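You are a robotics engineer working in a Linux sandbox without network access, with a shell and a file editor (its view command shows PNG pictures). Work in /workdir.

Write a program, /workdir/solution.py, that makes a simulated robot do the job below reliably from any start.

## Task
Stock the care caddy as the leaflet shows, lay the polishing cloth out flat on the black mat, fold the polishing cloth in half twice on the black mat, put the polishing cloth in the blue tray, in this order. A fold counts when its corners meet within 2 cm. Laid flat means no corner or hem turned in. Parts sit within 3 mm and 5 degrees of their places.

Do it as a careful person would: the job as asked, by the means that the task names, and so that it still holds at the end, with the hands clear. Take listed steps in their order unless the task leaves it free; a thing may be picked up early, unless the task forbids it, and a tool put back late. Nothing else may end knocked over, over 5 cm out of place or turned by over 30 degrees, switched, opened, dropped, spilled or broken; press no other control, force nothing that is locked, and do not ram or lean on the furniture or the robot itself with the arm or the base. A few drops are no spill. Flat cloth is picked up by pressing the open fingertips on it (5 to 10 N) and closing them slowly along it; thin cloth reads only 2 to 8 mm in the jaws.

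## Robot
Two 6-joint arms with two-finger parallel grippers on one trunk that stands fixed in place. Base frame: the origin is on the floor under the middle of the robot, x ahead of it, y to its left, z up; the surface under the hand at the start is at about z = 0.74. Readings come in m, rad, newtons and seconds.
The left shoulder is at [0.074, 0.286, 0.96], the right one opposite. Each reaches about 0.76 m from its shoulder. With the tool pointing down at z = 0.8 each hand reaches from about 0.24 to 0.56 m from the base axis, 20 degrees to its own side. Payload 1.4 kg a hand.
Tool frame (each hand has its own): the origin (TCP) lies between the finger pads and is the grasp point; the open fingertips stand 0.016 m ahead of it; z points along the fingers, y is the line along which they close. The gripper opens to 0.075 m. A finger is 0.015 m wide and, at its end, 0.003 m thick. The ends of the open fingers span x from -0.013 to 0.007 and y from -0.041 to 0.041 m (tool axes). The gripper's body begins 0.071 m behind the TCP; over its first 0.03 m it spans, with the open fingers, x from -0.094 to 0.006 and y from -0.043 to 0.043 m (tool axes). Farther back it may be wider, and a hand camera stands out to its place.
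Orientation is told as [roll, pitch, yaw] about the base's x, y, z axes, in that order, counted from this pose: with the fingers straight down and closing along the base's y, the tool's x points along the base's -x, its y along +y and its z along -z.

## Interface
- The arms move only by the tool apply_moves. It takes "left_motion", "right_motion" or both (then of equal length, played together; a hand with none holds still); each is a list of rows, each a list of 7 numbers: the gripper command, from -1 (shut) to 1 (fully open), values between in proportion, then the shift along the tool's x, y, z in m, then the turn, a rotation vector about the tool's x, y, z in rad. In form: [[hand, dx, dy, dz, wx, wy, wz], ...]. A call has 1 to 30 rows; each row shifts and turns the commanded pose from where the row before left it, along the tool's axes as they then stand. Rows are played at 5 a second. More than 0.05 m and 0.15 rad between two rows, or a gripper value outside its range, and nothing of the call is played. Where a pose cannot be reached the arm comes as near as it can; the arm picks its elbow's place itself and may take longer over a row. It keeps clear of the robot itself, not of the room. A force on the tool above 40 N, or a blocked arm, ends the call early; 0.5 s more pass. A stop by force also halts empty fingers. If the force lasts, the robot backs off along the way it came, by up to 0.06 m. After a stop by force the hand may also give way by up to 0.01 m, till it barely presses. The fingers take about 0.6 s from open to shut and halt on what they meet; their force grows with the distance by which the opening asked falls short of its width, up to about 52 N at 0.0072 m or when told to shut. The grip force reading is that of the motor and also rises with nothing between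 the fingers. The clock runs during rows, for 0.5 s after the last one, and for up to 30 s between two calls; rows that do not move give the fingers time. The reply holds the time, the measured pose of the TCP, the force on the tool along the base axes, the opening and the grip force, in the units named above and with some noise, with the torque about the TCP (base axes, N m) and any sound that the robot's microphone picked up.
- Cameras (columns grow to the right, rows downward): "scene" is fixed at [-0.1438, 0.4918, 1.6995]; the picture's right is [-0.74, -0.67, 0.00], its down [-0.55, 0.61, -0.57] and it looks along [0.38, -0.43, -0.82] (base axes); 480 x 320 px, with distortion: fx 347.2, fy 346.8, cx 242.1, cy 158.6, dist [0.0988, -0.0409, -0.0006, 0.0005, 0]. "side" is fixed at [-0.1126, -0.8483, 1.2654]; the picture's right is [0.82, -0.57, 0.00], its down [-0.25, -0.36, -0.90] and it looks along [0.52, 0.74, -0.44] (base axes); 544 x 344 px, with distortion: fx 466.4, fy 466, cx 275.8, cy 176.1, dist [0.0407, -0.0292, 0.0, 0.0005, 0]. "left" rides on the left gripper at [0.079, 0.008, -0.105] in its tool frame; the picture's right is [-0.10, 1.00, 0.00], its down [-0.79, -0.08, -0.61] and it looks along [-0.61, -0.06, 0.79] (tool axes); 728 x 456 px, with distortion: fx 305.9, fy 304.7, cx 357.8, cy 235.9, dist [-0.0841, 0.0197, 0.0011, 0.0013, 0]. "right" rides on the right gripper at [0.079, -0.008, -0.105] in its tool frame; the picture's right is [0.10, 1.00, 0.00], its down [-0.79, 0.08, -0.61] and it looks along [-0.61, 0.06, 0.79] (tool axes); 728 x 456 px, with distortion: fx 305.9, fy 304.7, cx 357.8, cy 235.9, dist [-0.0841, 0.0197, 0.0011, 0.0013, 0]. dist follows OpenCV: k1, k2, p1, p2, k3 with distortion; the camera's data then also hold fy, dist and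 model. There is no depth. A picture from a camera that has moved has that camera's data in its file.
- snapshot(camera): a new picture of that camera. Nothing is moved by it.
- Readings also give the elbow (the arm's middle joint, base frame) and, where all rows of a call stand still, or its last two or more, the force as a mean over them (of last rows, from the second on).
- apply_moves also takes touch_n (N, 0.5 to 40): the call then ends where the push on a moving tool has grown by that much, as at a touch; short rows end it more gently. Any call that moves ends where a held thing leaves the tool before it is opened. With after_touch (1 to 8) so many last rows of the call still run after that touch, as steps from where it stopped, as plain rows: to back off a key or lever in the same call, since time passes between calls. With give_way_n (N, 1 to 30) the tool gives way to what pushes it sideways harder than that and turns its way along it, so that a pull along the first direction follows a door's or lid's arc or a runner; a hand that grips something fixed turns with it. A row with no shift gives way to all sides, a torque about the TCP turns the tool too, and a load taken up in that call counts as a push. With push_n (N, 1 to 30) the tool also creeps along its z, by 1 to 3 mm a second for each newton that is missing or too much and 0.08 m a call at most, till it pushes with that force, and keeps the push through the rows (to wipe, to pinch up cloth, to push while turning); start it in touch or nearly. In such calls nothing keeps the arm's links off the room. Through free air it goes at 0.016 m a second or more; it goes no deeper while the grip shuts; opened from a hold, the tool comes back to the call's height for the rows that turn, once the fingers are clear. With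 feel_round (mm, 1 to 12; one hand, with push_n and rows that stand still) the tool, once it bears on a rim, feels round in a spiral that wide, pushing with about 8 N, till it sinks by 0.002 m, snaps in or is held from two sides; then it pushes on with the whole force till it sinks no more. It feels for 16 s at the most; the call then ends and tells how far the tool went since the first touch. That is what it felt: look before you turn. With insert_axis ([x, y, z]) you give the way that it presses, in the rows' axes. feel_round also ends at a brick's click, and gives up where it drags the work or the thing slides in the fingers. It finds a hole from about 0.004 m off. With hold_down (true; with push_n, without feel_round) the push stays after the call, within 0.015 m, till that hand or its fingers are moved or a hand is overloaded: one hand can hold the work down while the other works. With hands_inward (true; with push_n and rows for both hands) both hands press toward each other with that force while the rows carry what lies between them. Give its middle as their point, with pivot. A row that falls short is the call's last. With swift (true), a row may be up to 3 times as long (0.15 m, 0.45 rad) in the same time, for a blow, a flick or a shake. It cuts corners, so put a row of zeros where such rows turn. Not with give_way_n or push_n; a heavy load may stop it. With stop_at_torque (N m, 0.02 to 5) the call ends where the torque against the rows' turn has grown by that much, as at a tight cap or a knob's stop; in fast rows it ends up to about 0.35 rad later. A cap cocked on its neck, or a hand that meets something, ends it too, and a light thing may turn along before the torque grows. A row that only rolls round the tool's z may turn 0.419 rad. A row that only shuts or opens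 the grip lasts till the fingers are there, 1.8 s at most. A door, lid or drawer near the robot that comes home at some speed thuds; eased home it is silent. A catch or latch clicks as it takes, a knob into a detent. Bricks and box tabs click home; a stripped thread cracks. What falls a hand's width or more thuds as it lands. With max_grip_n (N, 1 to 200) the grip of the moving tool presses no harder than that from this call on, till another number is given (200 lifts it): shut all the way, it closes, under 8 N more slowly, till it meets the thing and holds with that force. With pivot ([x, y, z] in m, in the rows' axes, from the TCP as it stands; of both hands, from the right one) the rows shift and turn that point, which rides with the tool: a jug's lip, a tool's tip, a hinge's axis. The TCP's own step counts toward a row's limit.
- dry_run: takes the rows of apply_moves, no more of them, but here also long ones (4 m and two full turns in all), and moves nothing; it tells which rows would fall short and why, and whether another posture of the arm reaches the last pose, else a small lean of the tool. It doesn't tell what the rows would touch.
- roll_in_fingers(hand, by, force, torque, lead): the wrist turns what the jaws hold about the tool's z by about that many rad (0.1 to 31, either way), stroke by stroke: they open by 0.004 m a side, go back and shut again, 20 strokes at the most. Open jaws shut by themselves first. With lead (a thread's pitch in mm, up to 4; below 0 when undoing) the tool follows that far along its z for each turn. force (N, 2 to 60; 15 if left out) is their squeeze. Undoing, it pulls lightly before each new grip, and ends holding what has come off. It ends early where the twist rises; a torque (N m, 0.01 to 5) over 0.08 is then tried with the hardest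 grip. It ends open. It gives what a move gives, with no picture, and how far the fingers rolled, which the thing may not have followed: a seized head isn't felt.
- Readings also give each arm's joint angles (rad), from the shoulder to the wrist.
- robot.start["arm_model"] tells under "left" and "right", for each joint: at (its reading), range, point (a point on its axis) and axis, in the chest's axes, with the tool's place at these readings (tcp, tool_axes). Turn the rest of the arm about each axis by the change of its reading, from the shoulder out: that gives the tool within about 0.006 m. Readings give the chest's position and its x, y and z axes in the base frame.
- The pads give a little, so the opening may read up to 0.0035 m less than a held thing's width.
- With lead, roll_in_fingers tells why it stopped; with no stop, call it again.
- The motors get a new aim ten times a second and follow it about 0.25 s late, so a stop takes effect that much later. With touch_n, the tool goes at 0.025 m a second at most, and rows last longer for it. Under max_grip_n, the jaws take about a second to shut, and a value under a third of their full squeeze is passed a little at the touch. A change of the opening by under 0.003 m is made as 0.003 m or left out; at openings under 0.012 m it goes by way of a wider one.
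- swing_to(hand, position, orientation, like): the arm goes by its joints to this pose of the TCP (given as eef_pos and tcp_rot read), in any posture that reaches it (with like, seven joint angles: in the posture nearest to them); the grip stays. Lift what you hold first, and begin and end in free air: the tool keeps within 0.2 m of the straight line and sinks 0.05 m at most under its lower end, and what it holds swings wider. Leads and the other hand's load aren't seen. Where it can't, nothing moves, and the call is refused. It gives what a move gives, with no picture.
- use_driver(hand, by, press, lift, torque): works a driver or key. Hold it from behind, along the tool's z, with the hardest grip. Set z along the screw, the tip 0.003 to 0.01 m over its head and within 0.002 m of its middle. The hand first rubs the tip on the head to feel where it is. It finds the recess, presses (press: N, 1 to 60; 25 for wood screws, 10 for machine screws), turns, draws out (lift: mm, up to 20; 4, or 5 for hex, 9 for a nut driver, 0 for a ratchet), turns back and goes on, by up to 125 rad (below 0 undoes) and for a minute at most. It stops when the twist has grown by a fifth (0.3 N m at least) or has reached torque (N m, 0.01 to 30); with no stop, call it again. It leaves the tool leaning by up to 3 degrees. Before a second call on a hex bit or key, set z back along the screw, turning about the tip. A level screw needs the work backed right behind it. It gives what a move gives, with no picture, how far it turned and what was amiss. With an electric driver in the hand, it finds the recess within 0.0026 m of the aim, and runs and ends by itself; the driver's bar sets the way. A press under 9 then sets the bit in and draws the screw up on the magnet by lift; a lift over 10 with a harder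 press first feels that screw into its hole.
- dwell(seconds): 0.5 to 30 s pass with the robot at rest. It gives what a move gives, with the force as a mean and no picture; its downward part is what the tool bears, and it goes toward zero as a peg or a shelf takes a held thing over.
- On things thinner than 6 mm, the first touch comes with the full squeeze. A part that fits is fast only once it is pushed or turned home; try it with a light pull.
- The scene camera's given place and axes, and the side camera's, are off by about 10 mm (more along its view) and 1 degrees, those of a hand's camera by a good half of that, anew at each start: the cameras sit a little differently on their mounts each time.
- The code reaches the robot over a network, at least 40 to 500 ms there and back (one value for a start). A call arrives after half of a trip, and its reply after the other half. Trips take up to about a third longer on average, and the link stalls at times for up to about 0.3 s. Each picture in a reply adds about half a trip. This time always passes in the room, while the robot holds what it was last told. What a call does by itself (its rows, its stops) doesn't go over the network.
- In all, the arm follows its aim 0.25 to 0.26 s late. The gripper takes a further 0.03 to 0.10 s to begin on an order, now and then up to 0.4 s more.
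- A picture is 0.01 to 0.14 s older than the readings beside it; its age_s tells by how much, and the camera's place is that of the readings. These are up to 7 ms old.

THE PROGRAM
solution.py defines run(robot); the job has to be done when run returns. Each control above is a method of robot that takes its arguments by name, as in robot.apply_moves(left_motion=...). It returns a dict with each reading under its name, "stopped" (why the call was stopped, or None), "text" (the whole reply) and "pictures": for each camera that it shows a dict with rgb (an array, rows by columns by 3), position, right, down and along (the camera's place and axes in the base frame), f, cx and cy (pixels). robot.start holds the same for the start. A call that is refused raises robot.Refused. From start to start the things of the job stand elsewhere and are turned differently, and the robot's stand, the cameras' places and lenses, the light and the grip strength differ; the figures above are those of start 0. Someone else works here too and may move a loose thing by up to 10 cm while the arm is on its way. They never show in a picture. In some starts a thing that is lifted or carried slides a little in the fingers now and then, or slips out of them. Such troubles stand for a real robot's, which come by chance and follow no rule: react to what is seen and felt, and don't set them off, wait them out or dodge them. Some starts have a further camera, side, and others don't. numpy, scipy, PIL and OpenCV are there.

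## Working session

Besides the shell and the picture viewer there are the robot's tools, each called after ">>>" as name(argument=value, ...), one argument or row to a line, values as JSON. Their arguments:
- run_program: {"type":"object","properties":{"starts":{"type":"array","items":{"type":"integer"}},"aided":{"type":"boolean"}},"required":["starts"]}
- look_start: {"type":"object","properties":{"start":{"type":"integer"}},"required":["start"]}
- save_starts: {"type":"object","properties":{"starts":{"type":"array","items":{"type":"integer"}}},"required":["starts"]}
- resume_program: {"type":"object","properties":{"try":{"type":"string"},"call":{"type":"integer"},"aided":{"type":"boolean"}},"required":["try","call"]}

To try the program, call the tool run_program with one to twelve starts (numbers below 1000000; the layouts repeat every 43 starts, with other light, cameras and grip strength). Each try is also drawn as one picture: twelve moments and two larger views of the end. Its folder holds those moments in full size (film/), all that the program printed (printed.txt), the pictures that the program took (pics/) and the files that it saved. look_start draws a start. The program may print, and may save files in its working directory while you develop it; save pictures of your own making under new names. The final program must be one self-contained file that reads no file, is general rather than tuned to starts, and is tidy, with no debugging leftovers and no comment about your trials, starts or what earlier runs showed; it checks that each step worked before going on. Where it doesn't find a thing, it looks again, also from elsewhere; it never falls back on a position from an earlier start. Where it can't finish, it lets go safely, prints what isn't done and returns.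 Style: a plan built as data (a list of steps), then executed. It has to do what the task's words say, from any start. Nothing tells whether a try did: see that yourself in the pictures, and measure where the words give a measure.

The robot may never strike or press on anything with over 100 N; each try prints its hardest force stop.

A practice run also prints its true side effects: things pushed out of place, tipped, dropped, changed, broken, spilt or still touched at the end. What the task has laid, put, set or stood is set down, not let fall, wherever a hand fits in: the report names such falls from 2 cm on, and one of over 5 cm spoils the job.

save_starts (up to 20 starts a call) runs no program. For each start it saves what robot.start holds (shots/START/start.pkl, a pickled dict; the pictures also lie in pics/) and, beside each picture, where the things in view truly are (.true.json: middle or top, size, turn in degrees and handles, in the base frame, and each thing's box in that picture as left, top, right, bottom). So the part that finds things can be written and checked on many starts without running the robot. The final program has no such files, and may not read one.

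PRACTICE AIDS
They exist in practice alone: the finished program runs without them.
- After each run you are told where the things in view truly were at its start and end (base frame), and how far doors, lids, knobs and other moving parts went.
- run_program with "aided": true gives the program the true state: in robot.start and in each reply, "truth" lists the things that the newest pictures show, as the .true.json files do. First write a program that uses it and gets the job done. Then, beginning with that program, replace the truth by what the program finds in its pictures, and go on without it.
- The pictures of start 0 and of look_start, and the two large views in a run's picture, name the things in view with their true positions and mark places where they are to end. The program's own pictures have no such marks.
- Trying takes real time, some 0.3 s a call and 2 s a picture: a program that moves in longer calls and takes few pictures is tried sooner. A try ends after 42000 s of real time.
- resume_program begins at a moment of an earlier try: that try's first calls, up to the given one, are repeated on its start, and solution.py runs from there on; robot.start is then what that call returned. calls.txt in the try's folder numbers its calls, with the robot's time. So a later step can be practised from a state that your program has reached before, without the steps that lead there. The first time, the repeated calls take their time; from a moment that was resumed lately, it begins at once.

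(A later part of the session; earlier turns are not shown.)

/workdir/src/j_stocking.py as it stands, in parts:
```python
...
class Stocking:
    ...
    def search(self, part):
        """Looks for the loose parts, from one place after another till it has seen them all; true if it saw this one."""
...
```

```bash
cd /workdir; wc -l src/*; cat src/j_stocking.py
```

```text
   170 src/a_base.py
   187 src/b_motion.py
   202 src/c_view.py
   213 src/d_landmarks.py
   106 src/e_calibration.py
    87 src/e_room.py
   242 src/f_cell.py
   143 src/g_cloth_sight.py
   266 src/h_cloth_hands.py
   153 src/i_part_sight.py
   432 src/j_stocking.py
   275 src/k_spreading.py
   305 src/l_folding.py
    78 src/m_plan.py
  2859 total


class Carry:
    """A way to move a part: the hand's poses at both ends and between, the part's width there and the opening for it."""

    def __init__(self, cost, grip, end, width, opening):
        self.cost, self.grip, self.end, self.width, self.opening = cost, grip, end, width, opening
        self.stations = None


class Stocking:
    """Finding the parts and standing each in its hole, with the right hand."""

    SIDE = "right"
    STANCES = [(0.17, 0.24, 0.0), (0.13, 0.24, -0.7), (0.13, 0.24, 0.7), (0.03, 0.22, 0.0), (0.24, 0.3, -0.3)]
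    DIP = 0.003  # how far a slanted part's near edge lies below the middle of its foot
    # The way of a part's foot into its hole, as (outward, upward, slant) from the middle of the rim.
    ENTRY = (0.006, 0.009, 1)
    DIVE = [(0.004, 0.0, 1), (-0.003, -0.005, 1), (-0.001, -0.009, 0), (0.0, -HOLE_DEPTH - 0.003, 0)]
    TRIES = [(0, 0), (0, 0), (0.002, 0.0015), (0.002, -0.0015), (-0.003, 0)]  # outward and sideways of where the hole is seen

    def __init__(self, cell):
        self.cell, self.hand, self.things = cell, cell.hands[self.SIDE], cell.room.things
        self.loose, self.poses = list(PARTS), {}
        self.spent = {part: [] for part in PARTS}
        self.way = self.held = None

    def note(self, part, pose):
        self.poses[part] = pose
        self.things[part.name] = part.post(pose)

    def forget(self, part):
        self.poses.pop(part, None)
        self.things.pop(part.name, None)

    def note_caddy(self, caddy):
        self.cell.caddy = caddy
        self.things["caddy"] = Block(*caddy.box())
        for part in set(PARTS) - set(self.loose):
            self.note(part, self.seat_of(part))

    def seat_of(self, part):
        return standing(self.cell.caddy.hole(part.name) - HOLE_DEPTH * UP)

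    def stands(self, part):
        pose = self.poses[part]
        return pose[2, 2] > 0.99 and pose[2, 3] < MAT_Z + 0.003 and self.things["caddy"].distance(pose[:3, 3]) > 0.005

    def masked(self, view):
        """Pixels that the parts cover."""
        return np.any([view.hidden] + [view.covered_by(part.post(pose).corners(), 3) for part, pose in self.poses.items()], axis=0)

    def spot(self, view):
        """Notes where the picture shows loose parts standing on the table, and returns those."""
        found = []
        for part in self.loose:
            for foot in part.candidates(view, self.cell.mat.place + [-0.02, -0.28, 0], (0.28, 0.42), 18):
                pose = standing(at_height(foot, self.cell.ground(foot)))
                if self.things["caddy"].distance(foot + 0.01 * UP) > 0.005 and part.oddness(view, pose[None])[0] < 11:
                    seen, share = part.match(view, pose, (4, 3), [0.01, 0.01, 0.003] + [0.001] * 3)
                    found.append((min(share, 0.75) - part.oddness(view, seen[None])[0] / 14, part, at_height(seen[:3, 3], pose[2, 3])))
        taken = {}
        for score, part, foot in sorted(found, key=lambda f: -f[0]):
            if score > 0.25 and part not in taken and all(apart(foot, at) > 0.028 for at in taken.values()):
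                taken[part] = foot
                self.note(part, standing(foot))
        return set(taken)

    def spot_tumbled(self, part, views, centre, half, least):
        """Notes how the pictures show a part lying; true if they do."""
        found = []
        for view in views:
            own = view.hidden
            view.hidden = np.any([own] + [view.covered_by(thing.corners()) for name, thing in self.things.items()
                                          if name == "leaflet" or name in HOLES and name != part.name], axis=0)
            found.append(part.tumbled(view, centre, half))
            view.hidden = own
        score, pose = max(found, key=lambda f: f[0])
        say('  tumbled', part.name, [round(f[0], 2) for f in found], pose is not None and (apply(pose, part.height / 2 * UP), pose[:3, 2]), TR(part.name))
        if score > least:
            self.note(part, frame(rot(math.acos(pose[2, 2]) * unit(np.cross(UP, pose[:3, 2]))) @ rot(heading(pose[:3, 2]) * UP), pose[:3, 3]))
        return score > least

    def search(self, part):
        """Looks for the loose parts, from one place after another till it has seen them all; true if it saw this one."""
        cell, seen, views = self.cell, set(), []
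        for stance in self.STANCES:
            view = cell.look_at(self.SIDE, cell.caddy.place, *stance)
            if not seen:
                score, caddy = locate(view, Caddy, cell.caddy.place, 0.13, 30, self.masked(view))
                if score > 0.3 and apart(caddy.place, cell.caddy.place) > 0.012:
                    cell.caddy = caddy
                if not self.poses:
                    cell.learn([view], [cell.mat, cell.caddy])
                self.note_caddy(cell.caddy)
            seen |= self.spot(view)
            views.append(view)
            if len(seen) == len(self.loose):
                return True
        for beside in (0.2, -0.2, None):
            seen |= {other for other in self.loose
                     if other not in seen and self.spot_tumbled(other, views, cell.caddy.place - [0.06, 0, 0], 0.36, 0.52)}
            if part in seen or beside is None:
                return part in seen
            views = [cell.look_at(self.SIDE, cell.caddy.place + [0, beside, 0], back, 0.22, 3 * beside) for back in (0.15, 0.0)]
            seen |= self.spot(views[0]) | self.spot(views[1])

    @staticmethod
    def holding(part, pose, yaw, lean):
        """The hand's pose when it holds the part at this pose."""
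        return pose @ frame(tool_axes(yaw, lean), part.grip_height * UP)

    def slant(self, part, outward):
        """The turn that leans a part's top toward the robot."""
        return math.asin(self.DIP / part.radius) * np.cross(outward, UP)

    def tightness(self, part, poses, lean, width, skip=()):
        """Yaws at which the hand can come down on a part that stands at these poses, with a cost for each."""
        foot = poses[0][:3, 3]
        radial = self.cell.radial(self.SIDE, foot)
        yaws = radial + np.radians(np.arange(-105, 106, 15))
        grips = np.array([raised(self.holding(part, pose, yaws, lean), rise) for pose in poses for rise in (0.0, 0.025, 0.06)])
        room = self.cell.room_at(self.SIDE, grips, width, (part.name, *skip)).min(axis=0)
        eyes = (grips[2] @ self.cell.arms[self.SIDE].mount())[:, :3, 3]
        blind = eyes[:, 0] + (foot[0] - part.radius - eyes[:, 0]) * (eyes[:, 2] - TRUNK_Z) / (eyes[:, 2] - foot[2]) < TRUNK_X + 0.008
        return [(120 * max(0.016 - r, 0) + 0.15 * abs(yaw - radial) + 2 * b, yaw) for r, yaw, b in zip(room, yaws, blind) if r > 0.001]

    def ways_to_hole(self, part):
        """All ways to carry a standing part into its hole."""
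        pose, seat, opening = self.poses[part], self.seat_of(part), min(OPEN_WIDTH, part.grip_width + 0.024)
        entry = seat @ frame(rot(self.slant(part, level(self.cell.radial(self.SIDE, seat[:3, 3])))), HOLE_DEPTH * UP)
        ways = []
        for lean in np.radians([0, 8, 16, 24, 32]):
            placings = [(cost, yaw, self.holding(part, seat, yaw, lean))
                        for cost, yaw in self.tightness(part, [seat, entry], lean, part.free_width, ["caddy"])]
            for picking, first in self.tightness(part, [pose], lean, opening):
                grip = self.holding(part, pose, first, lean)
                ways += [Carry(picking + 1.5 * placing + abs(lean - 0.15) + 0.1 * abs(last - first), grip, end, part.grip_width, opening)
                         for placing, last, end in placings]
        return ways

    def tumbled_grips(self, part):
        """The likeliest grips on a tumbled part, across it or end to end, as (cost, pose in its axes, width, opening)."""
        cell, side, pose = self.cell, self.SIDE, self.poses[part]
        yaws, leans, backs = map(np.ravel, np.meshgrid(np.radians(np.arange(0, 360, 30)), np.radians(np.arange(-180, 180, 6)), (0.002, 0.008)))
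        hands = frame(tool_axes(yaws, leans), np.zeros(3)) @ standing(-np.outer(backs, UP))
        kinds = [(0.5 * np.abs(leans), standing((part.grip_height - 0.004) * UP), part.grip_width),
                 (2 + 99 * np.abs(np.sin(yaws)), frame(rot([math.pi / 2, 0, 0]), part.height / 2 * UP), part.height)]
        kinds += [(2 + 0.5 * np.abs(leans), standing((low + high) / 2 * UP), 2 * radius)
                  for low, high, radius in part.walls if 2 * radius < part.grip_width - 0.01]
        found = []
        for cost, centre, width in kinds:
            for spare in [spare for spare in (0.021, 0.008) if width + spare <= OPEN_WIDTH + 1e-6]:
                poses = pose @ centre @ hands
                middles, radii = cell.balls(side, poses, width + spare)
                room = np.min([cell.room_at(side, raised(poses, rise), width + spare, [part.name]) for rise in (0.0, 0.025, 0.06)], axis=0)
                free = (np.min(middles[..., 2] - radii, axis=1) > cell.ground(pose[:3, 3]) + 0.001) & (poses[:, 2, 2] < -0.6)
                costs = cost + 100 * np.maximum(0.014 - room, 0) + 20 * backs + 2 * np.abs(poses[:, 2, 1]) - 90 * spare
                found += [(costs[i], centre @ hands[i], width, width + spare) for i in np.flatnonzero(free & (room > -0.002) & (costs < 9))]
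        return sorted(found, key=lambda f: f[0])[:40]

    def ways_to_mat(self, part):
        """Ways to stand a part on the mat, or else to lay it there the way it is best taken."""
        cell, side, pose, ways = self.cell, self.SIDE, self.poses[part], []
        for picking, grip, width, opening in self.tumbled_grips(part):
            for spot in cell.mat.place + [[0.04, -0.11, 0], [-0.04, -0.11, 0], [-0.11, -0.11, 0]]:
                inward = cell.radial(side, spot) + math.pi
                turns = [(4 * abs(tilt), rot(yaw * UP) @ rot(tilt * grip[:3, 1])) for yaw in np.radians(np.arange(0, 360, 15))
                         for tilt in (0.0, 0.1, -0.1, 0.2, -0.2) if abs(grip[2, 1]) < 0.5]
                turns += [(4 + 0.2 * abs(aside) + 20 * abs(spot[0] - 0.39), rot((inward + aside - heading(pose[:3, 2])) * UP) @ pose[:3, :3])
                          for aside in (0.0, 0.8, -0.8, 1.6, -1.6)]
                axes = np.array([turn for _, turn in turns])
                lowest = (part.corners() @ axes[:, 2].T).min(axis=0)
                ends = frame(axes, at_height(spot, MAT_Z - 0.002) - np.outer(lowest, UP)) @ grip
                room = np.min([cell.room_at(side, raised(ends, rise), opening, [part.name]) for rise in (0.0, 0.06)], axis=0)
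                ways += [Carry(picking + cost + 60 * max(0.014 - r, 0) + 0.2 * gap(pose @ grip, end)[1] + 5 * max(0.3 - spot[0], 0),
                               pose @ grip, end, width, opening) for (cost, _), r, end in zip(turns, room, ends) if r > 0.003]
        return ways

    def route(self, part, way):
        """Poses that carry the part from above its grip to above its end, as low as the way is clear; or None."""
        points = apply(inverse(way.grip) @ self.poses[part], part.corners())
        aside = np.cross(UP, unit((way.end - way.grip)[:3, 3] * [1, 1, 0]))
        for height, detour in sorted(((h, d) for h in (0.782, 0.812, 0.835, 0.865) for d in (0, 0.05, -0.05, 0.1, -0.1)),
                                     key=lambda choice: choice[0] + 0.2 * abs(choice[1])):
            stations = [raised(pose, max(0.0, height - apply(pose, points)[:, 2].min()))
                        for pose in (way.grip, shifted(blend(way.grip, way.end, 0.5), detour * aside), way.end)]
            fine = np.vstack([blend(a, b, np.linspace(0, 1, 10)) for a, b in zip(stations, stations[1:])])
            room = self.cell.room_at(self.SIDE, fine, way.width, [part.name])
            clear = self.cell.room.distance(apply(fine, points), [part.name]).min(axis=1)
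            if all(space.min() > max(0.0, min(0.012, space[0] - 0.001, space[-1] - 0.001)) for space in (room, clear)):
                return stations
        return None

    def choose(self, part, ways, spent):
        """The cheapest of these ways that the robot can go, or None; grips like those already spent cost more."""
        refused = []
        for way in sorted(ways, key=lambda way: way.cost + sum(gap(way.grip, pose)[1] < 0.2 for pose in spent))[:300]:
            way.stations = not any(np.array_equal(way.grip, pose) for pose in refused) and self.route(part, way)
            if way.stations and not self.cell.can({self.SIDE: [raised(way.grip, 0.06), shifted(way.grip, [-0.004, 0, -0.002])]}, way.opening):
                refused.append(way.grip)
            elif way.stations and self.cell.can({self.SIDE: way.stations + [way.end]}, way.width):
                return way
        return None

    def plan(self, part, spent):
        """A way into the hole; or to the mat, for a better grip, where there is none or it keeps failing."""
        kinds = [self.ways_to_hole, self.ways_to_mat] if self.stands(part) else [self.ways_to_mat]
        for slack, kind in itertools.product((0.0, 0.012, 0.025), kinds[::-1] if len(spent) % 3 == 2 else kinds):
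            self.cell.room.slack = slack
            way = self.choose(part, kind(part), spent)
            self.cell.room.slack = 0.0
            if way:
                return way
        raise Trouble(f"there is no clear way to carry the {part.name}")

    def holds(self):
        return abs(self.hand.width - self.way.width + 0.001) < 0.007 and self.hand.grip < -0.9

    def grip(self):
        """Comes down on a part from just above and takes hold of it."""
        cell, side = self.cell, self.SIDE
        cell.move({side: raised(self.way.grip, 0.035)}, speed=0.1)
        cell.rig.trim([side], 0.002)
        if cell.move({side: self.way.grip}, speed=0.08, rest=1):
            return False
        cell.rig.trim([side])
        cell.set_grips({side: grip_for(self.way.width + 0.004)}, 2)
        cell.set_grips({side: -1.0}, 2)
        return self.holds()

    def fetch(self, part, spent):
        """Plans a way for the part and takes hold of it; false if it is no longer where it was."""
        cell, side = self.cell, self.SIDE
        for _ in range(4):
            known, stood = dict(self.poses), self.stands(part)
            way = self.way = self.plan(part, spent)
            try:
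                cell.travel({side: raised(way.grip, 0.06)}, {side: way.opening}, rest=1)
            except Hindered:
                break
            view = cell.look(side)
            if part not in self.spot(view) and not self.spot_tumbled(part, [view], way.grip[:3, 3], 0.06, 0.5 if stood else 0.35):
                break
            gripped = apply(inverse(known[part]), way.grip[:3, 3]) * UP
            moves = {other: apply(pose, gripped) - apply(known.get(other, np.eye(4)), gripped) for other, pose in self.poses.items()}
            if np.linalg.norm(list(moves.values()), axis=1).max() < 0.015 and known[part][:3, 2] @ self.poses[part][:3, 2] > 0.97:
                way.grip, way.stations[0] = shifted(way.grip, moves[part]), shifted(way.stations[0], moves[part])
                if not self.grip():
                    self.let_go(way.opening)
                    break
                self.held = inverse(cell.pose(side)) @ self.poses[part]
                self.held[1, 3] -= apply(self.held, gripped)[1]
                self.forget(part)
                return True
        spent.append(way.grip)
        return False

    def see_held(self, part, view):
        """Puts right how the part lies in the hand."""
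        eye, found = view.mount[:3, 3], []
        for starts in (guesses((0, 0.008, 0.001), (2, 0.006, 0.002)), guesses((0, 0.006, 0.0015), (2, 0.004, 0.002), (4, 0.35, 0.05)),
                       guesses((0, 0.018, 0.002), (2, 0.018, 0.002), (4, 0.2, 0.1))):
            seen = match_outline(view, part, lambda six: inverse(view.mount) @ nudge(six) @ self.held, (5, 3, 2),
                                 [0.01, 0.003, 0.01, 0.05, 0.3, 0.001], starts=starts)
            found += [(seen[2], shifted(nudge(seen[0]) @ self.held, part.BLUR * eye))] if seen else []
            if seen and seen[2] > 0.62:
                break
        share, held = max(found, key=lambda f: f[0], default=(0.0, None))
        say('  held', round(share, 2), len(found), held is not None and np.degrees(held[:2, 2]))
        if share > 0.4:
            self.held = held

    def see_caddy(self, view, hidden):
        """How the hand truly stands to the caddy, as a shift in its own axes; None if the caddy is not there."""
        caddy = self.cell.caddy
        seen = sight(view, caddy, caddy.place, (6, 4, 3), [0.008] * 3 + [0.01] * 3, hidden, guesses((0, 0.016, 0.002), (1, 0.016, 0.002)))
        return nudge(seen[0]) if seen and seen[2] > 0.6 else None

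    def measure(self, part):
        """That shift, from a new picture of the held part over the caddy; None if either is gone."""
        view = self.cell.look(self.SIDE)
        self.see_held(part, view)
        fix = self.see_caddy(view, self.masked(view) | view.covered_by(apply(view.tool @ self.held, part.corners()), 4))
        return fix if self.holds() else None

    def outward(self):
        """The level direction in which the arm's three pitch joints move the hand."""
        return level(self.hand.arm.solve(self.cell.pose(self.SIDE))[0] * self.hand.arm.axes[0, 2])

    def foot_off(self, part, fix):
        """How far the held part's foot is outward of, beside and above the middle of its hole's rim."""
        off, outward = (self.cell.pose(self.SIDE) @ fix @ self.held)[:3, 3] - self.cell.caddy.hole(part.name), self.outward()
        return np.array([off @ outward, off @ np.cross(UP, outward), off[2]])

    def setting(self, foot, turn=(0, 0, 0), fix=np.eye(4)):
        """The hand's pose in which the held part has its foot at this point, and stands upright but for that turn."""
        axes = (self.cell.pose(self.SIDE) @ fix @ self.held)[:3, :3]
        upright = rot(math.acos(min(axes[2, 2], 1)) * unit(np.cross(axes[:, 2], UP))) @ axes
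        return frame(rot(turn) @ upright, foot) @ inverse(self.held) @ inverse(fix)

    def entering(self, part, fix, out, up, slant):
        foot = self.cell.caddy.hole(part.name) + out * self.outward() + up * UP
        return self.setting(foot, slant * self.slant(part, self.outward()), fix)

    def line_up(self, part, fix):
        """Swings the arm about its first joint till the part is neither left nor right of its hole."""
        lever = apart(self.cell.caddy.hole(part.name), self.hand.arm.base) * self.hand.arm.axes[0, 2]
        for _ in range(5):
            aside = self.foot_off(part, fix)[1]
            say('    aside', self.foot_off(part, fix) * 1000)
            if abs(aside) < 0.0006:
                return
            self.cell.bend(self.SIDE, [[-0.8 * aside / lever, 0, 0, 0, 0, 0]])

    def dive(self, part, fix):
        """Slides the part in aslant, near edge first, and stands it up on its way down, unless the rim stops it."""
        arm = self.hand.arm
        for station in self.DIVE:
            for _ in range(2):
                reading = self.cell.arms[self.SIDE].reading_for(self.entering(part, fix, *station))
                self.cell.bend(self.SIDE, [(arm.solve(reading) - arm.solve(self.hand.pose)) * [0, 1, 1, 1, 0, 0]], speed=0.03)
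                say('    at', station, self.foot_off(part, fix) * 1000, self.hand.force)
                short = self.foot_off(part, fix)[2] - max(station[1], -HOLE_DEPTH)
                if short < 0.003 or self.hand.force[2] > 5:
                    break
            if short > 0.0055 or not self.holds():
                return

    def seat(self, part):
        """Lowers the held part into its hole; true once a picture shows it on the hole's floor."""
        cell, side, first = self.cell, self.SIDE, self.held
        fix = self.measure(part)
        for out, aside in self.TRIES:
            if fix is None or first[:3, 2] @ self.held[:3, 2] < math.cos(0.3):
                return False
            cell.move({side: self.entering(part, fix, *self.ENTRY)}, speed=0.05, rest=1)
            fix = self.measure(part)
            if fix is None:
                return False
            fix = shifted(fix, -cell.pose(side)[:3, :3].T @ (out * self.outward() + aside * np.cross(UP, self.outward())))
            self.line_up(part, fix)
            self.dive(part, fix)
            tag('seated')
            fix = self.measure(part)
            tag('seat')
            say('  down', fix is not None and self.foot_off(part, fix) * 1000)
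            if fix is not None and self.foot_off(part, fix)[2] < 0.005 - HOLE_DEPTH:
                if self.foot_off(part, fix)[2] > 0.002 - HOLE_DEPTH:
                    cell.shift({side: -0.004 * UP}, speed=0.03)
                return True
            cell.shift({side: 0.015 * UP}, speed=0.05)
        return False

    def let_go(self, width):
        cell, side = self.cell, self.SIDE
        if self.hand.force[2] > 4:
            cell.shift({side: min(self.hand.force[2] - 2, 10) / 1500 * UP})
        cell.set_grips({side: max(self.hand.grip, grip_for(width))}, 3)
        pose = cell.pose(side)
        cell.move({side: shifted(pose, -0.06 * unit(pose[:3, 2] - UP))}, speed=0.1, persist=True)

    def put_back(self):
        """Carries the held part back to where it stood."""
        cell, side, spot = self.cell, self.SIDE, self.way.grip[:3, 3]
        cell.move({side: [raised(cell.pose(side), 0.02)] + self.way.stations[::-1]}, speed=0.1, persist=True)
        if self.holds():
            cell.move({side: self.setting(at_height(spot, cell.ground(spot) - 0.003))}, speed=0.06, rest=1)

    def set_down(self, part):
        """Lowers the held part on to the mat."""
        cell, side, end = self.cell, self.SIDE, self.way.end
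        self.see_held(part, cell.look(side))
        lowest = apply(end @ self.held, part.corners())[:, 2].min()
        cell.move({side: raised(end, MAT_Z - 0.003 - lowest)}, speed=0.05, rest=1)

    def seated(self, part, view):
        """Whether the picture shows the part upright in its hole."""
        seat = self.seat_of(part)
        fix = self.see_caddy(view, self.masked(view) | view.covered_by(part.post(seat).corners(), 3))
        if fix is not None:
            view.pose = view.tool @ fix @ view.mount
        pose, share = part.match(view, seat, (4, 3), [0.003, 0.003, 0.004, 0.03, 0.03, 0.001],
                                 starts=guesses((0, 0.003, 0.0015), (1, 0.003, 0.0015)))
        off, odd = apply(pose, part.height * UP) - apply(seat, part.height * UP), part.oddness(view, pose[None])[0]
        say('  seated?', off * 1000, np.degrees(pose[:2, 2]), round(share, 2), 'odd', round(odd, 1))
        return share - odd / 25 > 0.25 and np.linalg.norm(off) < 0.006 and pose[2, 2] > math.cos(0.09)

    def attempt(self, part):
        """Finds the part, takes it and carries it one way; true if it is then seen in its hole."""
        cell, side, spent = self.cell, self.SIDE, self.spent[part]
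        tag('search')
        if not self.search(part):
            raise Trouble(f"the {part.name} was not found")
        tag('fetch')
        if not self.fetch(part, spent):
            say('  fetch', part.name, False)
            return False
        way = self.way
        say('  fetch', part.name, True, str([np.round([*tips_of(p), math.degrees(heading(-p[:3, 0])), -math.degrees(math.asin(p[2, 0]))], 3).tolist() for p in (way.grip, way.end)]).replace(' ', ''), self.hand.width)
        tag('seat')
        carried = not cell.move({side: way.stations}, speed=0.1) and self.holds()
        if cell.ground(way.end[:3, 3]) == MAT_Z:
            if carried:
                self.set_down(part)
            self.let_go(way.opening)
            say('RIGHTED', carried)
            return False
        done = carried and self.seat(part)
        if not done and self.holds():
            spent += [way.grip, way.grip]
            say('PUT BACK')
            self.put_back()
        self.let_go(part.free_width if done else way.opening)
        tag('check' if done else 'lost')
        done = self.seated(part, cell.look(side)) or done and self.seated(part, cell.look_at(side, cell.caddy.place, 0.08, 0.15))
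        say('  RESULT', part.name, done, *part_truth(part))
        return done

    def stock(self, part):
        self.cell.travel({"left": self.cell.home("left")})
        if self.attempt(part):
            self.loose.remove(part)
            self.note(part, self.seat_of(part))

    def has_stocked(self, part):
        return part not in self.loose

    def put_down(self):
        if self.way and self.holds():
            self.put_back()
            self.let_go(self.way.opening)
```

```bash
cd /workdir; cat src/i_part_sight.py; cat src/m_plan.py
```

```text
class Part:
    """One of the caddy's parts, round about its axis; heights count from its foot.

    walls are (from, to, radius); rings are lines round it as (height, radius, whether it gets paler upward);
    patches are (height, radius, tints, their spread), the first being the top face."""

    BLUR = 0.011  # the share by which blurred edges make it seem farther off than it is
    TURNING = np.array([0.3, 0.06, 0.08])  # how much more its tints vary when it lies on its side

    def __init__(self, name, top, walls, rings, grip, patches):
        self.name, self.walls, self.rings = name, walls, rings
        self.height, self.top_radius = top
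        self.radius = max(radius for _, _, radius in walls)
        self.grip_height, self.grip_width = grip
        self.free_width = 2 * self.radius + 0.011
        self.patch_heights, self.patch_radii, self.tints, self.spreads = map(np.array, zip(*patches))
        self.profile = np.array(sorted([(z, radius) for *ends, radius in walls for z in ends] + [ring[:2] for ring in rings] + [top]))

    def post(self, pose):
        return Post(pose, self.radius, self.height)

    def corners(self):
        return np.vstack([z * UP + radius * circle(12) for z, radius in [(0.0, self.radius), *self.profile]])

    def shows(self, points, eye, margin):
        """Which of these points it does not hide from the eye itself."""
        ways = (eye - points) / np.linalg.norm(eye - points, axis=1, keepdims=True)
        on_ray = points + np.multiply.outer([0.003, 0.007, 0.012, 0.02, 0.03, 0.045, 0.07], ways)
        radii = np.interp(on_ray[..., 2], *self.profile.T, left=-1, right=-1)
        return np.all(np.hypot(on_ray[..., 0], on_ray[..., 1]) > radii + margin, axis=0)

    def outline(self, eye):
        """The top's rim, the rings and the flanks, as far as the eye sees them."""
        facing, far = heading(eye), math.hypot(eye[0], eye[1])
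        ring = circle(36)
        pieces = [(self.height * UP + self.top_radius * ring, np.cross(ring, UP), ring, 0.0)]
        pieces += [(z * UP + radius * ring, np.cross(ring, UP), np.tile(UP, (36, 1)), 0.0005) for z, radius, _ in self.rings]
        for low, high, radius in self.walls:
            if far > 1.4 * radius:
                sides = level(facing + np.array([-1, 1]) * math.acos(radius / far))
                pieces += [(z * UP + radius * sides, np.tile(UP, (2, 1)), sides, -0.001) for z in np.arange(low + 0.001, high, 0.003)]
        points, tangents, outward = [np.vstack(column) for column in list(zip(*pieces))[:3]]
        shown = self.shows(points, eye, np.concatenate([np.full(len(piece[0]), piece[3]) for piece in pieces]))
        return points[shown], tangents[shown], outward[shown]

    def edges(self, view, points, pixels, normals, reach):
        rise = np.gradient(profiles(view.cached(root_colours), pixels, normals, reach), axis=1)
        rise = ndimage.gaussian_filter1d(rise, 0.8 if reach > 4 else 0.3, axis=1) / 0.22
        paler = sum(way * (points[:, 2:] == z) for z, _, way in self.rings)
        return np.where(paler == 0, np.linalg.norm(rise, axis=2), 1.5 * paler * rise[..., 2])

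    def oddness(self, view, poses, count=9):
        """How far the colours of its top and near side are off what they should be at each pose, in spreads squared."""
        eye = np.einsum("nji,nj->ni", poses[:, :3, :3], view.pose[:3, 3] - poses[:, :3, 3])
        arc = level(heading(eye)[:, None] + 1.8 * (np.arange(count) - count // 2) / count)
        spots = [z * UP + radius * (arc if i else 0 * arc + circle(count))
                 for i, (z, radius) in enumerate(zip(self.patch_heights, self.patch_radii))]
        pixels = view.project(apply(poses, np.concatenate(spots, axis=1)))
        free = sample((~view.hidden).astype(np.float32), pixels).reshape(len(poses), -1, count).mean(axis=2) > 0.6
        facing = np.tile(np.hypot(eye[:, :1], eye[:, 1:2]) - self.radius > 0.12 * np.abs(eye[:, 2:]), len(spots))
        facing[:, 0] = eye[:, 2] - self.height > 0.35 * np.linalg.norm(eye, axis=1)
        colours = np.median(sample(view.cached(tints), pixels).reshape(len(poses), -1, count, 3), axis=2)
        turned = (1 - poses[:, 2:3, 2:3].clip(0, 1)) * self.TURNING
        odd = np.minimum(np.sum(((colours - self.tints) / (self.spreads + turned)) ** 2, axis=2), 24)
        return np.mean(np.where(facing, np.where(free, odd, [24] + [8] * (len(spots) - 1)), 5), axis=1)

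    def contrast(self, view, poses):
        """How well its flanks stand out from what is beside them at each pose, from 0 to 1."""
        eye = np.einsum("nji,nj->ni", poses[:, :3, :3], view.pose[:3, 3] - poses[:, :3, 3])
        sides = level(heading(eye)[:, None] + [-math.pi / 2, math.pi / 2])
        heights = np.linspace(0.1, 0.9, 5) * self.height
        inner, outer = [sample(view.cached(root_colours), view.project(apply(poses, np.concatenate(
            [z * UP + (np.interp(z, *self.profile.T) + by) * sides for z in heights], axis=1)))) for by in (-0.005, 0.005)]
        return np.minimum(np.linalg.norm(inner - outer, axis=2) / 2.5, 1).mean(axis=1)

    def match(self, view, pose, reaches, spread, hidden=False, starts=None):
        """Its pose as fitted to the picture from this guess, and the share of its outline that fits."""
        middle = frame(np.eye(3), self.height / 2 * UP)
        local = inverse(view.pose) @ pose @ middle
        found = match_outline(view, self, lambda six: local @ nudge(six) @ inverse(middle), reaches, spread, hidden, starts)
        return (pose @ middle @ nudge(found[0]) @ inverse(middle), found[2]) if found else (pose, 0.0)

    def tumbled(self, view, centre, half):
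        """The best score and pose with which the picture shows it near this point, however it may lie."""
        middles = level_grid([*centre[:2], 0], (half, half), 0.005, 0.765).reshape(-1, 3)
        middles = middles[sample((~view.hidden).astype(np.float32), view.project(middles)[None])[0] > 0.5]
        tries = []
        for tilt in np.radians([0, 30, 60, 85, 110] if len(middles) else []):
            for axes in rot(tilt * circle(max(1, round(20 * math.sin(tilt))))):
                poses = frame(axes, middles - self.height / 2 * axes[:, 2])
                poses = poses[np.argsort(self.oddness(view, poses, 1))[:300]]
                costs = self.oddness(view, poses) - 12 * self.contrast(view, poses)
                tries += [(costs[i], poses[i]) for i in np.argsort(costs)[:2]]
        found = sorted((self.settle(view, pose) for _, pose in sorted(tries, key=lambda t: t[0])[:60]), key=lambda f: -f[0])
        return max(found + [self.settle(view, pose) for _, pose in found[:8]], key=lambda f: f[0], default=(0.0, None))

    def settle(self, view, pose):
        """The score and pose that a rough guess at how it lies comes to."""
        pose, share = self.match(view, pose, (9, 6, 4, 3, 2), [0.008] * 3 + [0.25, 0.25, 0.001])
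        resting = abs(apply(pose, self.corners())[:, 2].min() - TABLE_Z - 0.012) < 0.025
        return resting * (share - self.oddness(view, pose[None])[0] / 25), pose

    def candidates(self, view, centre, half, count):
        """Feet of the likeliest places at which the picture shows a disc like its top."""
        step = 0.0015
        grid = level_grid([*centre[:2], 0], half, step, TABLE_Z + self.height)
        pixels = view.project(grid)
        down, across = np.gradient(sample(view.cached(root_colours), pixels), axis=(0, 1))
        rise = down + 1j * across
        free = ndimage.binary_erosion(sample((~view.hidden).astype(np.float32), pixels) > 0.99)
        lines = free * np.sum(rise ** 2, axis=2) / (np.sum(np.abs(rise) ** 2, axis=2) + 0.1)
        offsets = np.add.outer(np.arange(-22, 23), 1j * np.arange(-22, 23))
        ring = np.exp(-(np.abs(offsets) - self.top_radius / step) ** 2 / 1.5)
        score = signal.fftconvolve(lines, ring / ring.sum() * np.exp(-2j * np.angle(offsets)), "same").real
        best = (score == ndimage.maximum_filter(score, 9)) & (score > 0.2)
        return [at_height(point, TABLE_Z) for point in grid[best][np.argsort(-score[best])[:count]]]


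def root_colours(rgb):
    return np.sqrt(cv2.GaussianBlur(rgb.astype(np.float32), (0, 0), 0.7))


def tints(rgb):
    """Brightness, redness and yellowness, each counted from that of the green table."""
    logs = log_colours(rgb)
    image = np.dstack([logs.mean(axis=2), logs[..., 0] - logs[..., 1], yellowness(rgb)])
    table = (greenness(rgb) > 0.07) & (greenness(rgb) < 0.3) & (logs[..., 1] > logs[..., 0])
    return image - np.median(image[table] if table.sum() > 500 else image.reshape(-1, 3), axis=0)


POT = dict(top=(0.0468, 0.0149), walls=[(0.0057, 0.0263, 0.0149), (0.035, 0.046, 0.015)],
           rings=[(0.0003, 0.0146, 0), (0.0057, 0.0149, 1), (0.0263, 0.0149, -1)], grip=(0.042, 0.030))
PARTS = [
    Part("floor oil bottle", top=(0.0998, 0.0108), walls=[(0.003, 0.046, 0.0188), (0.048, 0.068, 0.0193), (0.086, 0.099, 0.0108)],
         rings=[(0.0003, 0.019, 0), (0.0475, 0.0193, 1), (0.0682, 0.0193, -1), (0.0858, 0.0108, 0)], grip=(0.060, 0.038),
         patches=[(0.100, 0.005, (-0.5, 0.14, -0.03), (0.45, 0.04, 0.08)), (0.025, 0.019, (-0.8, -0.24, 0.15), (0.35, 0.07, 0.08)),
                  (0.080, 0.015, (-0.3, -0.2, 0.13), (0.3, 0.12, 0.08))]),
    Part("beeswax jar", top=(0.0398, 0.0269), walls=[(0.0042, 0.0248, 0.0264), (0.029, 0.039, 0.027)],
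         rings=[(0.0042, 0.0264, 1), (0.0248, 0.0264, -1)], grip=(0.036, 0.054),
         patches=[(0.040, 0.013, (0.3, 0.19, 0.75), (0.3, 0.1, 0.45)), (0.015, 0.027, (-0.16, 0.18, 0.18), (0.4, 0.04, 0.14)),
                  (0.034, 0.027, (-0.37, 0.33, 1.1), (0.35, 0.07, 0.35))]),
    Part("felt buffer", top=(0.0475, 0.0133), walls=[(0.002, 0.016, 0.022), (0.030, 0.044, 0.0151)],
         rings=[(0.0003, 0.0217, 0), (0.0085, 0.0218, -1), (0.0169, 0.0217, 0), (0.024, 0.0121, 0)], grip=(0.044, 0.030),
         patches=[(0.048, 0.007, (0.3, 0.32, 0.36), (0.2, 0.08, 0.1)), (0.012, 0.022, (-0.38, 0.35, 0.4), (0.35, 0.05, 0.08)),
                  (0.036, 0.015, (-0.25, 0.41, 0.52), (0.35, 0.04, 0.07))]),
    Part("light stain pot", **POT,
         patches=[(0.047, 0.007, (0.54, 0.13, 0.05), (0.2, 0.05, 0.11)), (0.015, 0.015, (-0.13, 0.17, 0.13), (0.35, 0.04, 0.07)),
                  (0.038, 0.015, (0.05, 0.21, 0.26), (0.3, 0.04, 0.09))]),
    Part("dark stain pot", **POT,
         patches=[(0.047, 0.007, (-0.3, 0.36, 0.2), (0.35, 0.13, 0.14)), (0.015, 0.015, (-0.17, 0.16, 0.13), (0.4, 0.04, 0.07)),
                  (0.038, 0.015, (-1.0, 0.33, 0.29), (0.3, 0.12, 0.11))])]


def always():
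    return True


@dataclasses.dataclass
class Step:
    """A step of the job. Each try does the first of its actions whose condition holds, and then looks."""

    name: str
    actions: list
    done: Callable
    tries: int
    look: Callable = always
    put_down: Callable = always
    fall_back: "Step" = None


def make_plan(cell):
    stocking, cloth = Stocking(cell), Folding(cell)
    flat = Step("lay the polishing cloth out flat on the black mat", [(always, cloth.spread)],
                cloth.is_flat, 32, cloth.find, cloth.put_down)
    return [
        Step("find the black mat, the care caddy and the blue tray", [(always, cell.survey)], lambda: cell.caddy is not None, 2),
        *[Step(f"stand the {part.name} in its hole in the care caddy", [(always, partial(stocking.stock, part))],
               partial(stocking.has_stocked, part), 9, put_down=stocking.put_down) for part in PARTS],
        Step("find the polishing cloth", [(always, cloth.find)], lambda: cloth.quad is not None, 2),
        flat,
        Step("fold the polishing cloth in half", [(cloth.is_flat, cloth.fold_once)],
             cloth.is_halved, 2, cloth.find, cloth.put_down, flat),
        Step("fold the polishing cloth in half again", [(cloth.is_halved, cloth.fold_again)],
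             cloth.is_quartered, 4, cloth.find, cloth.put_down, flat),
        Step("put the polishing cloth in the blue tray", [(cloth.is_over_tray, cloth.centre_in_tray), (cloth.is_bundle, cloth.put_away)],
             cloth.is_in_tray, 4, cloth.find_in_tray, cloth.put_down, flat),
        Step("draw the hands clear", [(always, cell.withdraw)], cell.is_withdrawn, 2),
    ]


def carry_out(step, mishaps):
    """Tries a step till it is seen to be done; true if it is."""
    for _ in range(step.tries):
        action = next((action for applies, action in step.actions if applies()), None)
        if step.done() or action is None:
            break
        begin(step)
        try:
            action()
        except mishaps as mishap:
            print(f"{step.name}: {mishap}")
            say('MISHAP', mishap, short_trace() if not isinstance(mishap, Trouble) else '')
            step.put_down()
        tag('over')
        step.look()
        after(step)
    return step.done()


def run(robot):
    cell = Cell(robot)
    plan, mishaps = make_plan(cell), (Trouble, robot.Refused, ValueError, IndexError)
    index, fresh_starts = first_step(plan), 8
    try:
        while index < len(plan):
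            step = plan[index]
            if carry_out(step, mishaps):
                index += 1
            elif step.fall_back and fresh_starts:
                index, fresh_starts = plan.index(step.fall_back), fresh_starts - 1
                say('FALL BACK')
            else:
                raise Trouble("a step could not be finished")
    except mishaps as mishap:
        print(f"Stopped, since {mishap}. Not done: " + "; ".join(step.name for step in plan[index:-1]))
        say('STOPPED', mishap, short_trace())
        with contextlib.suppress(*mishaps):
            plan[index].put_down()
            cell.withdraw()
```

```bash
cd /workdir; awk -F'[][ ]' '$2>215 && $2<366' runs/164_start217/log.txt | grep -v "aside\|    at " | cut -c1-190 | head -80
```

```text
[216 t299.8 r676]   tumbled felt buffer [np.float64(0.42), np.float64(0.63), np.float64(0.37), np.float64(0.35), np.float64(0.47)] (array([ 0.385, -0.14 ,  0.784]), array([-0.039,  0.1  ,  0
[220 t318.5 r705]   tumbled felt buffer [np.float64(0.34)] (array([ 0.382, -0.139,  0.782]), array([ 0.304, -0.069,  0.95 ])) {'name': 'felt buffer', 'centre': [0.388, -0.141, 0.776], 'size'
[220 t318.5 r705]   fetch felt buffer False
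[231 t337.2 r743]   tumbled felt buffer [np.float64(0.42), np.float64(0.39), np.float64(0.41), np.float64(0.43), np.float64(0.46)] (array([ 0.389, -0.257,  0.775]), array([-0.751,  0.368,  0
[235 t350.7 r764]   tumbled felt buffer [np.float64(0.34), np.float64(0.61)] (array([ 0.468, -0.12 ,  0.758]), array([0.894, 0.008, 0.448])) {'name': 'felt buffer', 'centre': [0.388, -0.141,
[239 t357.7 r778]   tumbled felt buffer [np.float64(0.31)] (array([ 0.448, -0.121,  0.766]), array([-0.886, -0.054, -0.461])) {'name': 'felt buffer', 'centre': [0.388, -0.141, 0.776], 'size'
[239 t357.7 r778]   fetch felt buffer False
[250 t374.8 r824]   tumbled felt buffer [np.float64(0.41), np.float64(0.39), np.float64(0.39), np.float64(0.46), np.float64(0.44)] (array([ 0.452, -0.259,  0.788]), array([0.87 , 0.024, 0.49
[254 t390.8 r851]   tumbled felt buffer [np.float64(0.45), np.float64(0.42)] (array([ 0.387, -0.14 ,  0.781]), array([-0.056,  0.039,  0.998])) {'name': 'felt buffer', 'centre': [0.388, -0.1
[258 t399.8 r872]   tumbled felt buffer [np.float64(0.54), np.float64(0.42)] (array([ 0.379, -0.151,  0.788]), array([-0.235, -0.208,  0.949])) {'name': 'felt buffer', 'centre': [0.388, -0.1
[262 t412.5 r897]   tumbled felt buffer [np.float64(0.33)] (array([ 0.422, -0.11 ,  0.76 ]), array([ 0.244, -0.815,  0.526])) {'name': 'felt buffer', 'centre': [0.388, -0.141, 0.776], 'size'
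[262 t412.5 r897]   fetch felt buffer False
[273 t429.8 r936]   tumbled felt buffer [np.float64(0.4), np.float64(0.39), np.float64(0.41), np.float64(0.64), np.float64(0.43)] (array([ 0.381, -0.144,  0.792]), array([-0.   ,  0.018,  1.
[277 t449.4 r969]   tumbled felt buffer [np.float64(0.48)] (array([ 0.379, -0.132,  0.772]), array([ 0.35 , -0.242,  0.905])) {'name': 'felt buffer', 'centre': [0.388, -0.141, 0.776], 'size'
[281 t456.3 r986]   tumbled felt buffer [np.float64(0.53)] (array([ 0.388, -0.142,  0.78 ]), array([ 0.141, -0.006,  0.99 ])) {'name': 'felt buffer', 'centre': [0.388, -0.141, 0.776], 'size'
[285 t462.6 r1003]   tumbled felt buffer [np.float64(0.48)] (array([ 0.392, -0.142,  0.785]), array([0.053, 0.013, 0.999])) {'name': 'felt buffer', 'centre': [0.388, -0.141, 0.776], 'size': 
[290 t470.8 r1020]   fetch felt buffer True [[0.393,-0.143,0.787,147.764,1.055],[0.392,0.02,0.768,150.0,-6.0]] 0.0281
[292 t473.9 r1032]   held 0.84 1 [-4.031  3.244]
[295 t478.5 r1044] RIGHTED True
[302 t488.6 r1066]   tumbled felt buffer [np.float64(0.71)] (array([0.389, 0.024, 0.769]), array([-0.002, -0.009,  1.   ])) {'name': 'felt buffer', 'centre': [0.393, 0.019, 0.768], 'size': [
[306 t496.2 r1081]   fetch felt buffer True [[0.391,0.025,0.773,28.756,16.0],[0.389,-0.143,0.78,-4.298,16.0]] 0.0282
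[308 t499.0 r1089]   held 0.74 1 [-17.43   -0.462]
[310 t500.7 r1095]   held 0.74 1 [-17.956   0.318]
[317 t506.9 r1115]   held 0.53 3 [-19.16   -0.091]
[317 t506.9 r1115]   down [ -1.526   0.99  -12.721]
[320 t512.4 r1131]   seated? [ 0.762  0.039 -0.076] [-1.701 -0.115] 0.56 odd 6.0
[320 t512.4 r1131]   RESULT felt buffer True [1,0] [0.752, 0.8] 0
[334 t527.1 r1160]   fetch light stain pot True [[0.353,-0.33,0.766,-6.508,8.0],[0.384,-0.205,0.778,-43.599,8.0]] 0.0287
[336 t529.9 r1168]   held 0.85 1 [-7.313  0.277]
[338 t531.6 r1174]   held 0.9 1 [-7.436  0.488]
[344 t537.1 r1191]   held 0.59 3 [11.196 -1.623]
[344 t537.1 r1191]   down [ 4.215 -6.948 -8.797]
[345 t540.8 r1201] PUT BACK
[350 t548.3 r1218]   seated? [ 5.748  5.815 -3.837] [ 0.294 -1.45 ] 0.24 odd 24.0
[350 t548.3 r1218]   RESULT light stain pot False [-45,-133] [0.74, 0.787] 0
[364 t568.1 r1257]   fetch light stain pot True [[0.34,-0.336,0.764,30.0,-0.0],[0.388,0.021,0.766,30.0,-0.0]] 0.0285
```

```bash
cd /workdir; grep -v "aside\|    at " runs/164_start219/log.txt | cut -c1-190 | head -150
```

```text
[24 t35.1 r89]   fetch floor oil bottle True [[0.312,-0.371,0.784,-16.107,8.0],[0.453,-0.251,0.796,7.06,8.0]] 0.035
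[26 t38.4 r101]   held 0.68 1 [-7.869  0.433]
[28 t40.4 r107]   held 0.64 1 [-7.972  0.375]
[34 t46.3 r124]   held 0.62 2 [-5.97   0.556]
[34 t46.3 r124]   down [  6.759  -0.245 -15.652]
[37 t50.5 r136]   seated? [ 1.483 -0.06  -0.766] [ 0.025 -0.333] 0.73 odd 8.5
[37 t50.5 r136]   RESULT floor oil bottle True [1,0] [0.752, 0.852] 0
[44 t57.7 r152]   tumbled beeswax jar [np.float64(0.57)] (array([ 0.275, -0.408,  0.763]), array([-0.365, -0.376,  0.852])) {'name': 'beeswax jar', 'centre': [0.276, -0.414, 0.76], 'size': [
[57 t76.3 r187]   fetch beeswax jar True [[0.313,-0.419,0.76,-25.287,8.0],[0.451,-0.331,0.772,-49.431,8.0]] 0.0524
[59 t79.7 r197]   held 0.94 1 [-7.983  1.64 ]
[61 t81.5 r204]   held 0.94 1 [-8.249  1.71 ]
[70 t89.7 r224]   held 0.72 1 [-7.931  1.79 ]
[70 t89.7 r224]   down [ -0.289  -0.049 -13.462]
[73 t93.2 r232]   seated? [ 1.288 -0.937 -1.293] [0.062 0.217] 0.8 odd 3.2
[73 t93.2 r232]   RESULT beeswax jar True [1,-1] [0.752, 0.792] 0
[85 t108.4 r261]   fetch felt buffer True [[0.249,-0.297,0.768,-73.309,16.0],[0.391,-0.243,0.78,-5.088,16.0]] 0.0283
[87 t112.1 r271]   held 0.75 1 [-16.766  -0.126]
[89 t114.0 r277]   held 0.81 1 [-16.4    -1.284]
[95 t120.2 r296]   held 0.56 3 [-18.871  -1.078]
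[95 t120.2 r296]   down [ -1.973   1.23  -13.058]
[98 t126.2 r308]   seated? [ 0.524 -0.164 -0.105] [-1.497  0.507] 0.59 odd 4.5
[98 t126.2 r308]   RESULT felt buffer True [1,0] [0.752, 0.8] 0
[112 t142.0 r338]   fetch light stain pot True [[0.317,-0.213,0.766,3.027,8.0],[0.385,-0.305,0.778,-45.793,8.0]] 0.0288
[114 t144.9 r348]   held 0.87 1 [-7.131  0.541]
[116 t146.9 r354]   held 0.89 1 [-7.376  0.419]
[122 t152.7 r374]   held 0.84 2 [14.316  0.075]
[122 t152.7 r374]   down [ 8.179 -8.235 -9.967]
[127 t158.2 r386]   seated? [ 1.116 -1.091 -1.09 ] [-0.61  -0.109] 0.67 odd 4.1
[127 t158.2 r386]   RESULT light stain pot True [0,-1] [0.752, 0.799] 0
[134 t165.3 r401]   tumbled dark stain pot [np.float64(0.45)] (array([ 0.224, -0.169,  0.757]), array([-0.523, -0.187,  0.831])) {'name': 'dark stain pot', 'centre': [0.202, -0.18, 0.763], '
[134 t165.3 r401]   fetch dark stain pot False
[141 t172.9 r416]   tumbled dark stain pot [np.float64(0.09)] (array([ 0.253, -0.175,  0.765]), array([-0.992,  0.021, -0.124])) {'name': 'dark stain pot', 'centre': [0.202, -0.18, 0.763], '
[141 t172.9 r416]   fetch dark stain pot False
[157 t195.1 r457]   fetch dark stain pot True [[0.202,-0.175,0.765,-0.0,-12.0],[0.394,-0.076,0.767,-0.0,-12.0]] 0.0288
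[159 t198.7 r469]   held 0.82 1 [11.547  0.249]
[162 t204.2 r482] RIGHTED True
[174 t222.8 r520]   fetch dark stain pot True [[0.398,-0.077,0.768,60.0,-0.0],[0.398,-0.078,0.766,60.0,-0.0]] 0.0286
[176 t224.3 r526]   held 0.92 1 [-0.284  0.352]
[179 t229.5 r536] RIGHTED True
[192 t249.6 r575]   fetch dark stain pot True [[0.397,-0.079,0.768,60.0,-0.0],[0.398,-0.078,0.766,60.0,-0.0]] 0.0288
[194 t251.1 r580]   held 0.97 1 [-0.13   0.429]
[197 t256.2 r590] RIGHTED True
[208 t273.3 r625]   fetch dark stain pot True [[0.397,-0.08,0.768,60.0,-0.0],[0.398,-0.078,0.766,60.0,-0.0]] 0.0286
[210 t274.8 r630]   held 0.93 1 [0.287 0.004]
[213 t280.2 r642] RIGHTED True
[224 t296.8 r674]   fetch dark stain pot True [[0.399,-0.078,0.768,60.0,-0.0],[0.398,-0.078,0.766,60.0,-0.0]] 0.0286
[226 t298.3 r679]   held 0.89 1 [0.057 0.138]
[229 t303.9 r689] RIGHTED True
[242 t323.4 r722]   fetch dark stain pot True [[0.399,-0.078,0.768,60.0,-0.0],[0.398,-0.078,0.766,60.0,-0.0]] 0.0288
[244 t324.9 r726]   held 0.94 1 [-0.049 -0.017]
[248 t330.9 r737] RIGHTED True
[261 t350.5 r775]   fetch dark stain pot True [[0.4,-0.077,0.768,60.0,-0.0],[0.398,-0.078,0.766,60.0,-0.0]] 0.0286
[263 t352.1 r781]   held 0.84 1 [0.445 0.29 ]
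[267 t358.2 r797] RIGHTED True
[267 t358.2 r797] STOPPED a step could not be finished File "solution.py", line 2815, in run
[268 t361.8 r803] END
```

```bash
cd /workdir; grep -n "HOLE_DEPTH =" src/*; cat > dev/seatstat.py <<'EOF'
import glob,re,sys
import numpy as np
rows=[]
for f in sorted(glob.glob('runs/*/log.txt')):
    run=int(f.split('/')[1][:3])
    if run<100: continue
    pend=[]; down=None
    for l in open(f,errors='ignore'):
        if 'seated?' in l and 'odd' in l:
            m=re.findall(r'-?\d+\.?\d*(?:e-?\d+)?',l.split('seated?')[1])
            v=list(map(float,m))
            pend.append(v)
        elif 'RESULT' in l:
            m=re.search(r'RESULT (.*?) (True|False) \[(-?\d+),(-?\d+)\] \[([\d.]+), ([\d.]+)\] (\S+)',l)
            if m:
                good=abs(int(m[3]))<=3 and abs(int(m[4]))<=3 and float(m[5])<0.754 and float(m[5])>0.749
                for k,v in enumerate(pend):
                    rows.append((f.split('/')[1],m[1],m[2],good,k,np.linalg.norm(v[:3]),np.hypot(*v[3:5]),v[5],v[6],m[3],m[4],m[5],m[7]))
            pend=[]
print(len(rows))
for r in rows:
    ok=r[7]-r[8]/25>0.25 and r[5]<6 and r[6]<5.15
    if not r[3] or not ok or r[7]-r[8]/25<0.3: print(r[0],r[1],r[2],'TRUTH',r[3],'view',r[4],'off %.1f tilt %.1f share %.2f odd %.1f'%r[5:9],r[9:])
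EOF
./py dev/seatstat.py; grep -h "  down " runs/1[0-9][0-9]_*/log.txt | wc -l
```

```text
src/d_landmarks.py:11:HOLE_DEPTH = 0.014
67
164_start217 felt buffer False TRUTH True view 0 off 5.0 tilt 5.7 share 0.79 odd 4.7 ('1', '-1', '0.752', '0')
164_start217 felt buffer False TRUTH True view 1 off 1.2 tilt 3.2 share 0.70 odd 12.1 ('1', '-1', '0.752', '0')
164_start217 felt buffer False TRUTH True view 0 off 1.2 tilt 1.6 share 0.64 odd 9.6 ('1', '0', '0.752', '0')
164_start217 felt buffer False TRUTH True view 1 off 1.1 tilt 2.8 share 0.74 odd 14.1 ('1', '0', '0.752', '0')
164_start217 light stain pot False TRUTH False view 0 off 9.0 tilt 1.5 share 0.24 odd 24.0 ('-45', '-133', '0.74', '0')
164_start227 dark stain pot True TRUTH True view 0 off 1.3 tilt 5.2 share 0.76 odd 4.8 ('1', '0', '0.752', '0')
164_start241 felt buffer True TRUTH True view 0 off 1.7 tilt 1.5 share 0.62 odd 8.1 ('1', '0', '0.752', '0')
164_start241 dark stain pot False TRUTH True view 0 off 4.6 tilt 5.2 share 0.61 odd 4.7 ('1', '0', '0.752', '0')
164_start241 dark stain pot False TRUTH True view 1 off 8.1 tilt 4.3 share 0.77 odd 3.2 ('1', '0', '0.752', '0')
164_start251 beeswax jar False TRUTH False view 0 off 2.9 tilt 1.3 share 0.24 odd 11.4 ('-160', '13', '0.74', '0')
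164_start254 dark stain pot False TRUTH False view 0 off 0.0 tilt 0.0 share 0.00 odd 13.3 ('-184', '-39', '0.74', '0')
164_start256 dark stain pot True TRUTH True view 0 off 3.3 tilt 4.7 share 0.49 odd 5.0 ('0', '0', '0.752', '0')
123
```

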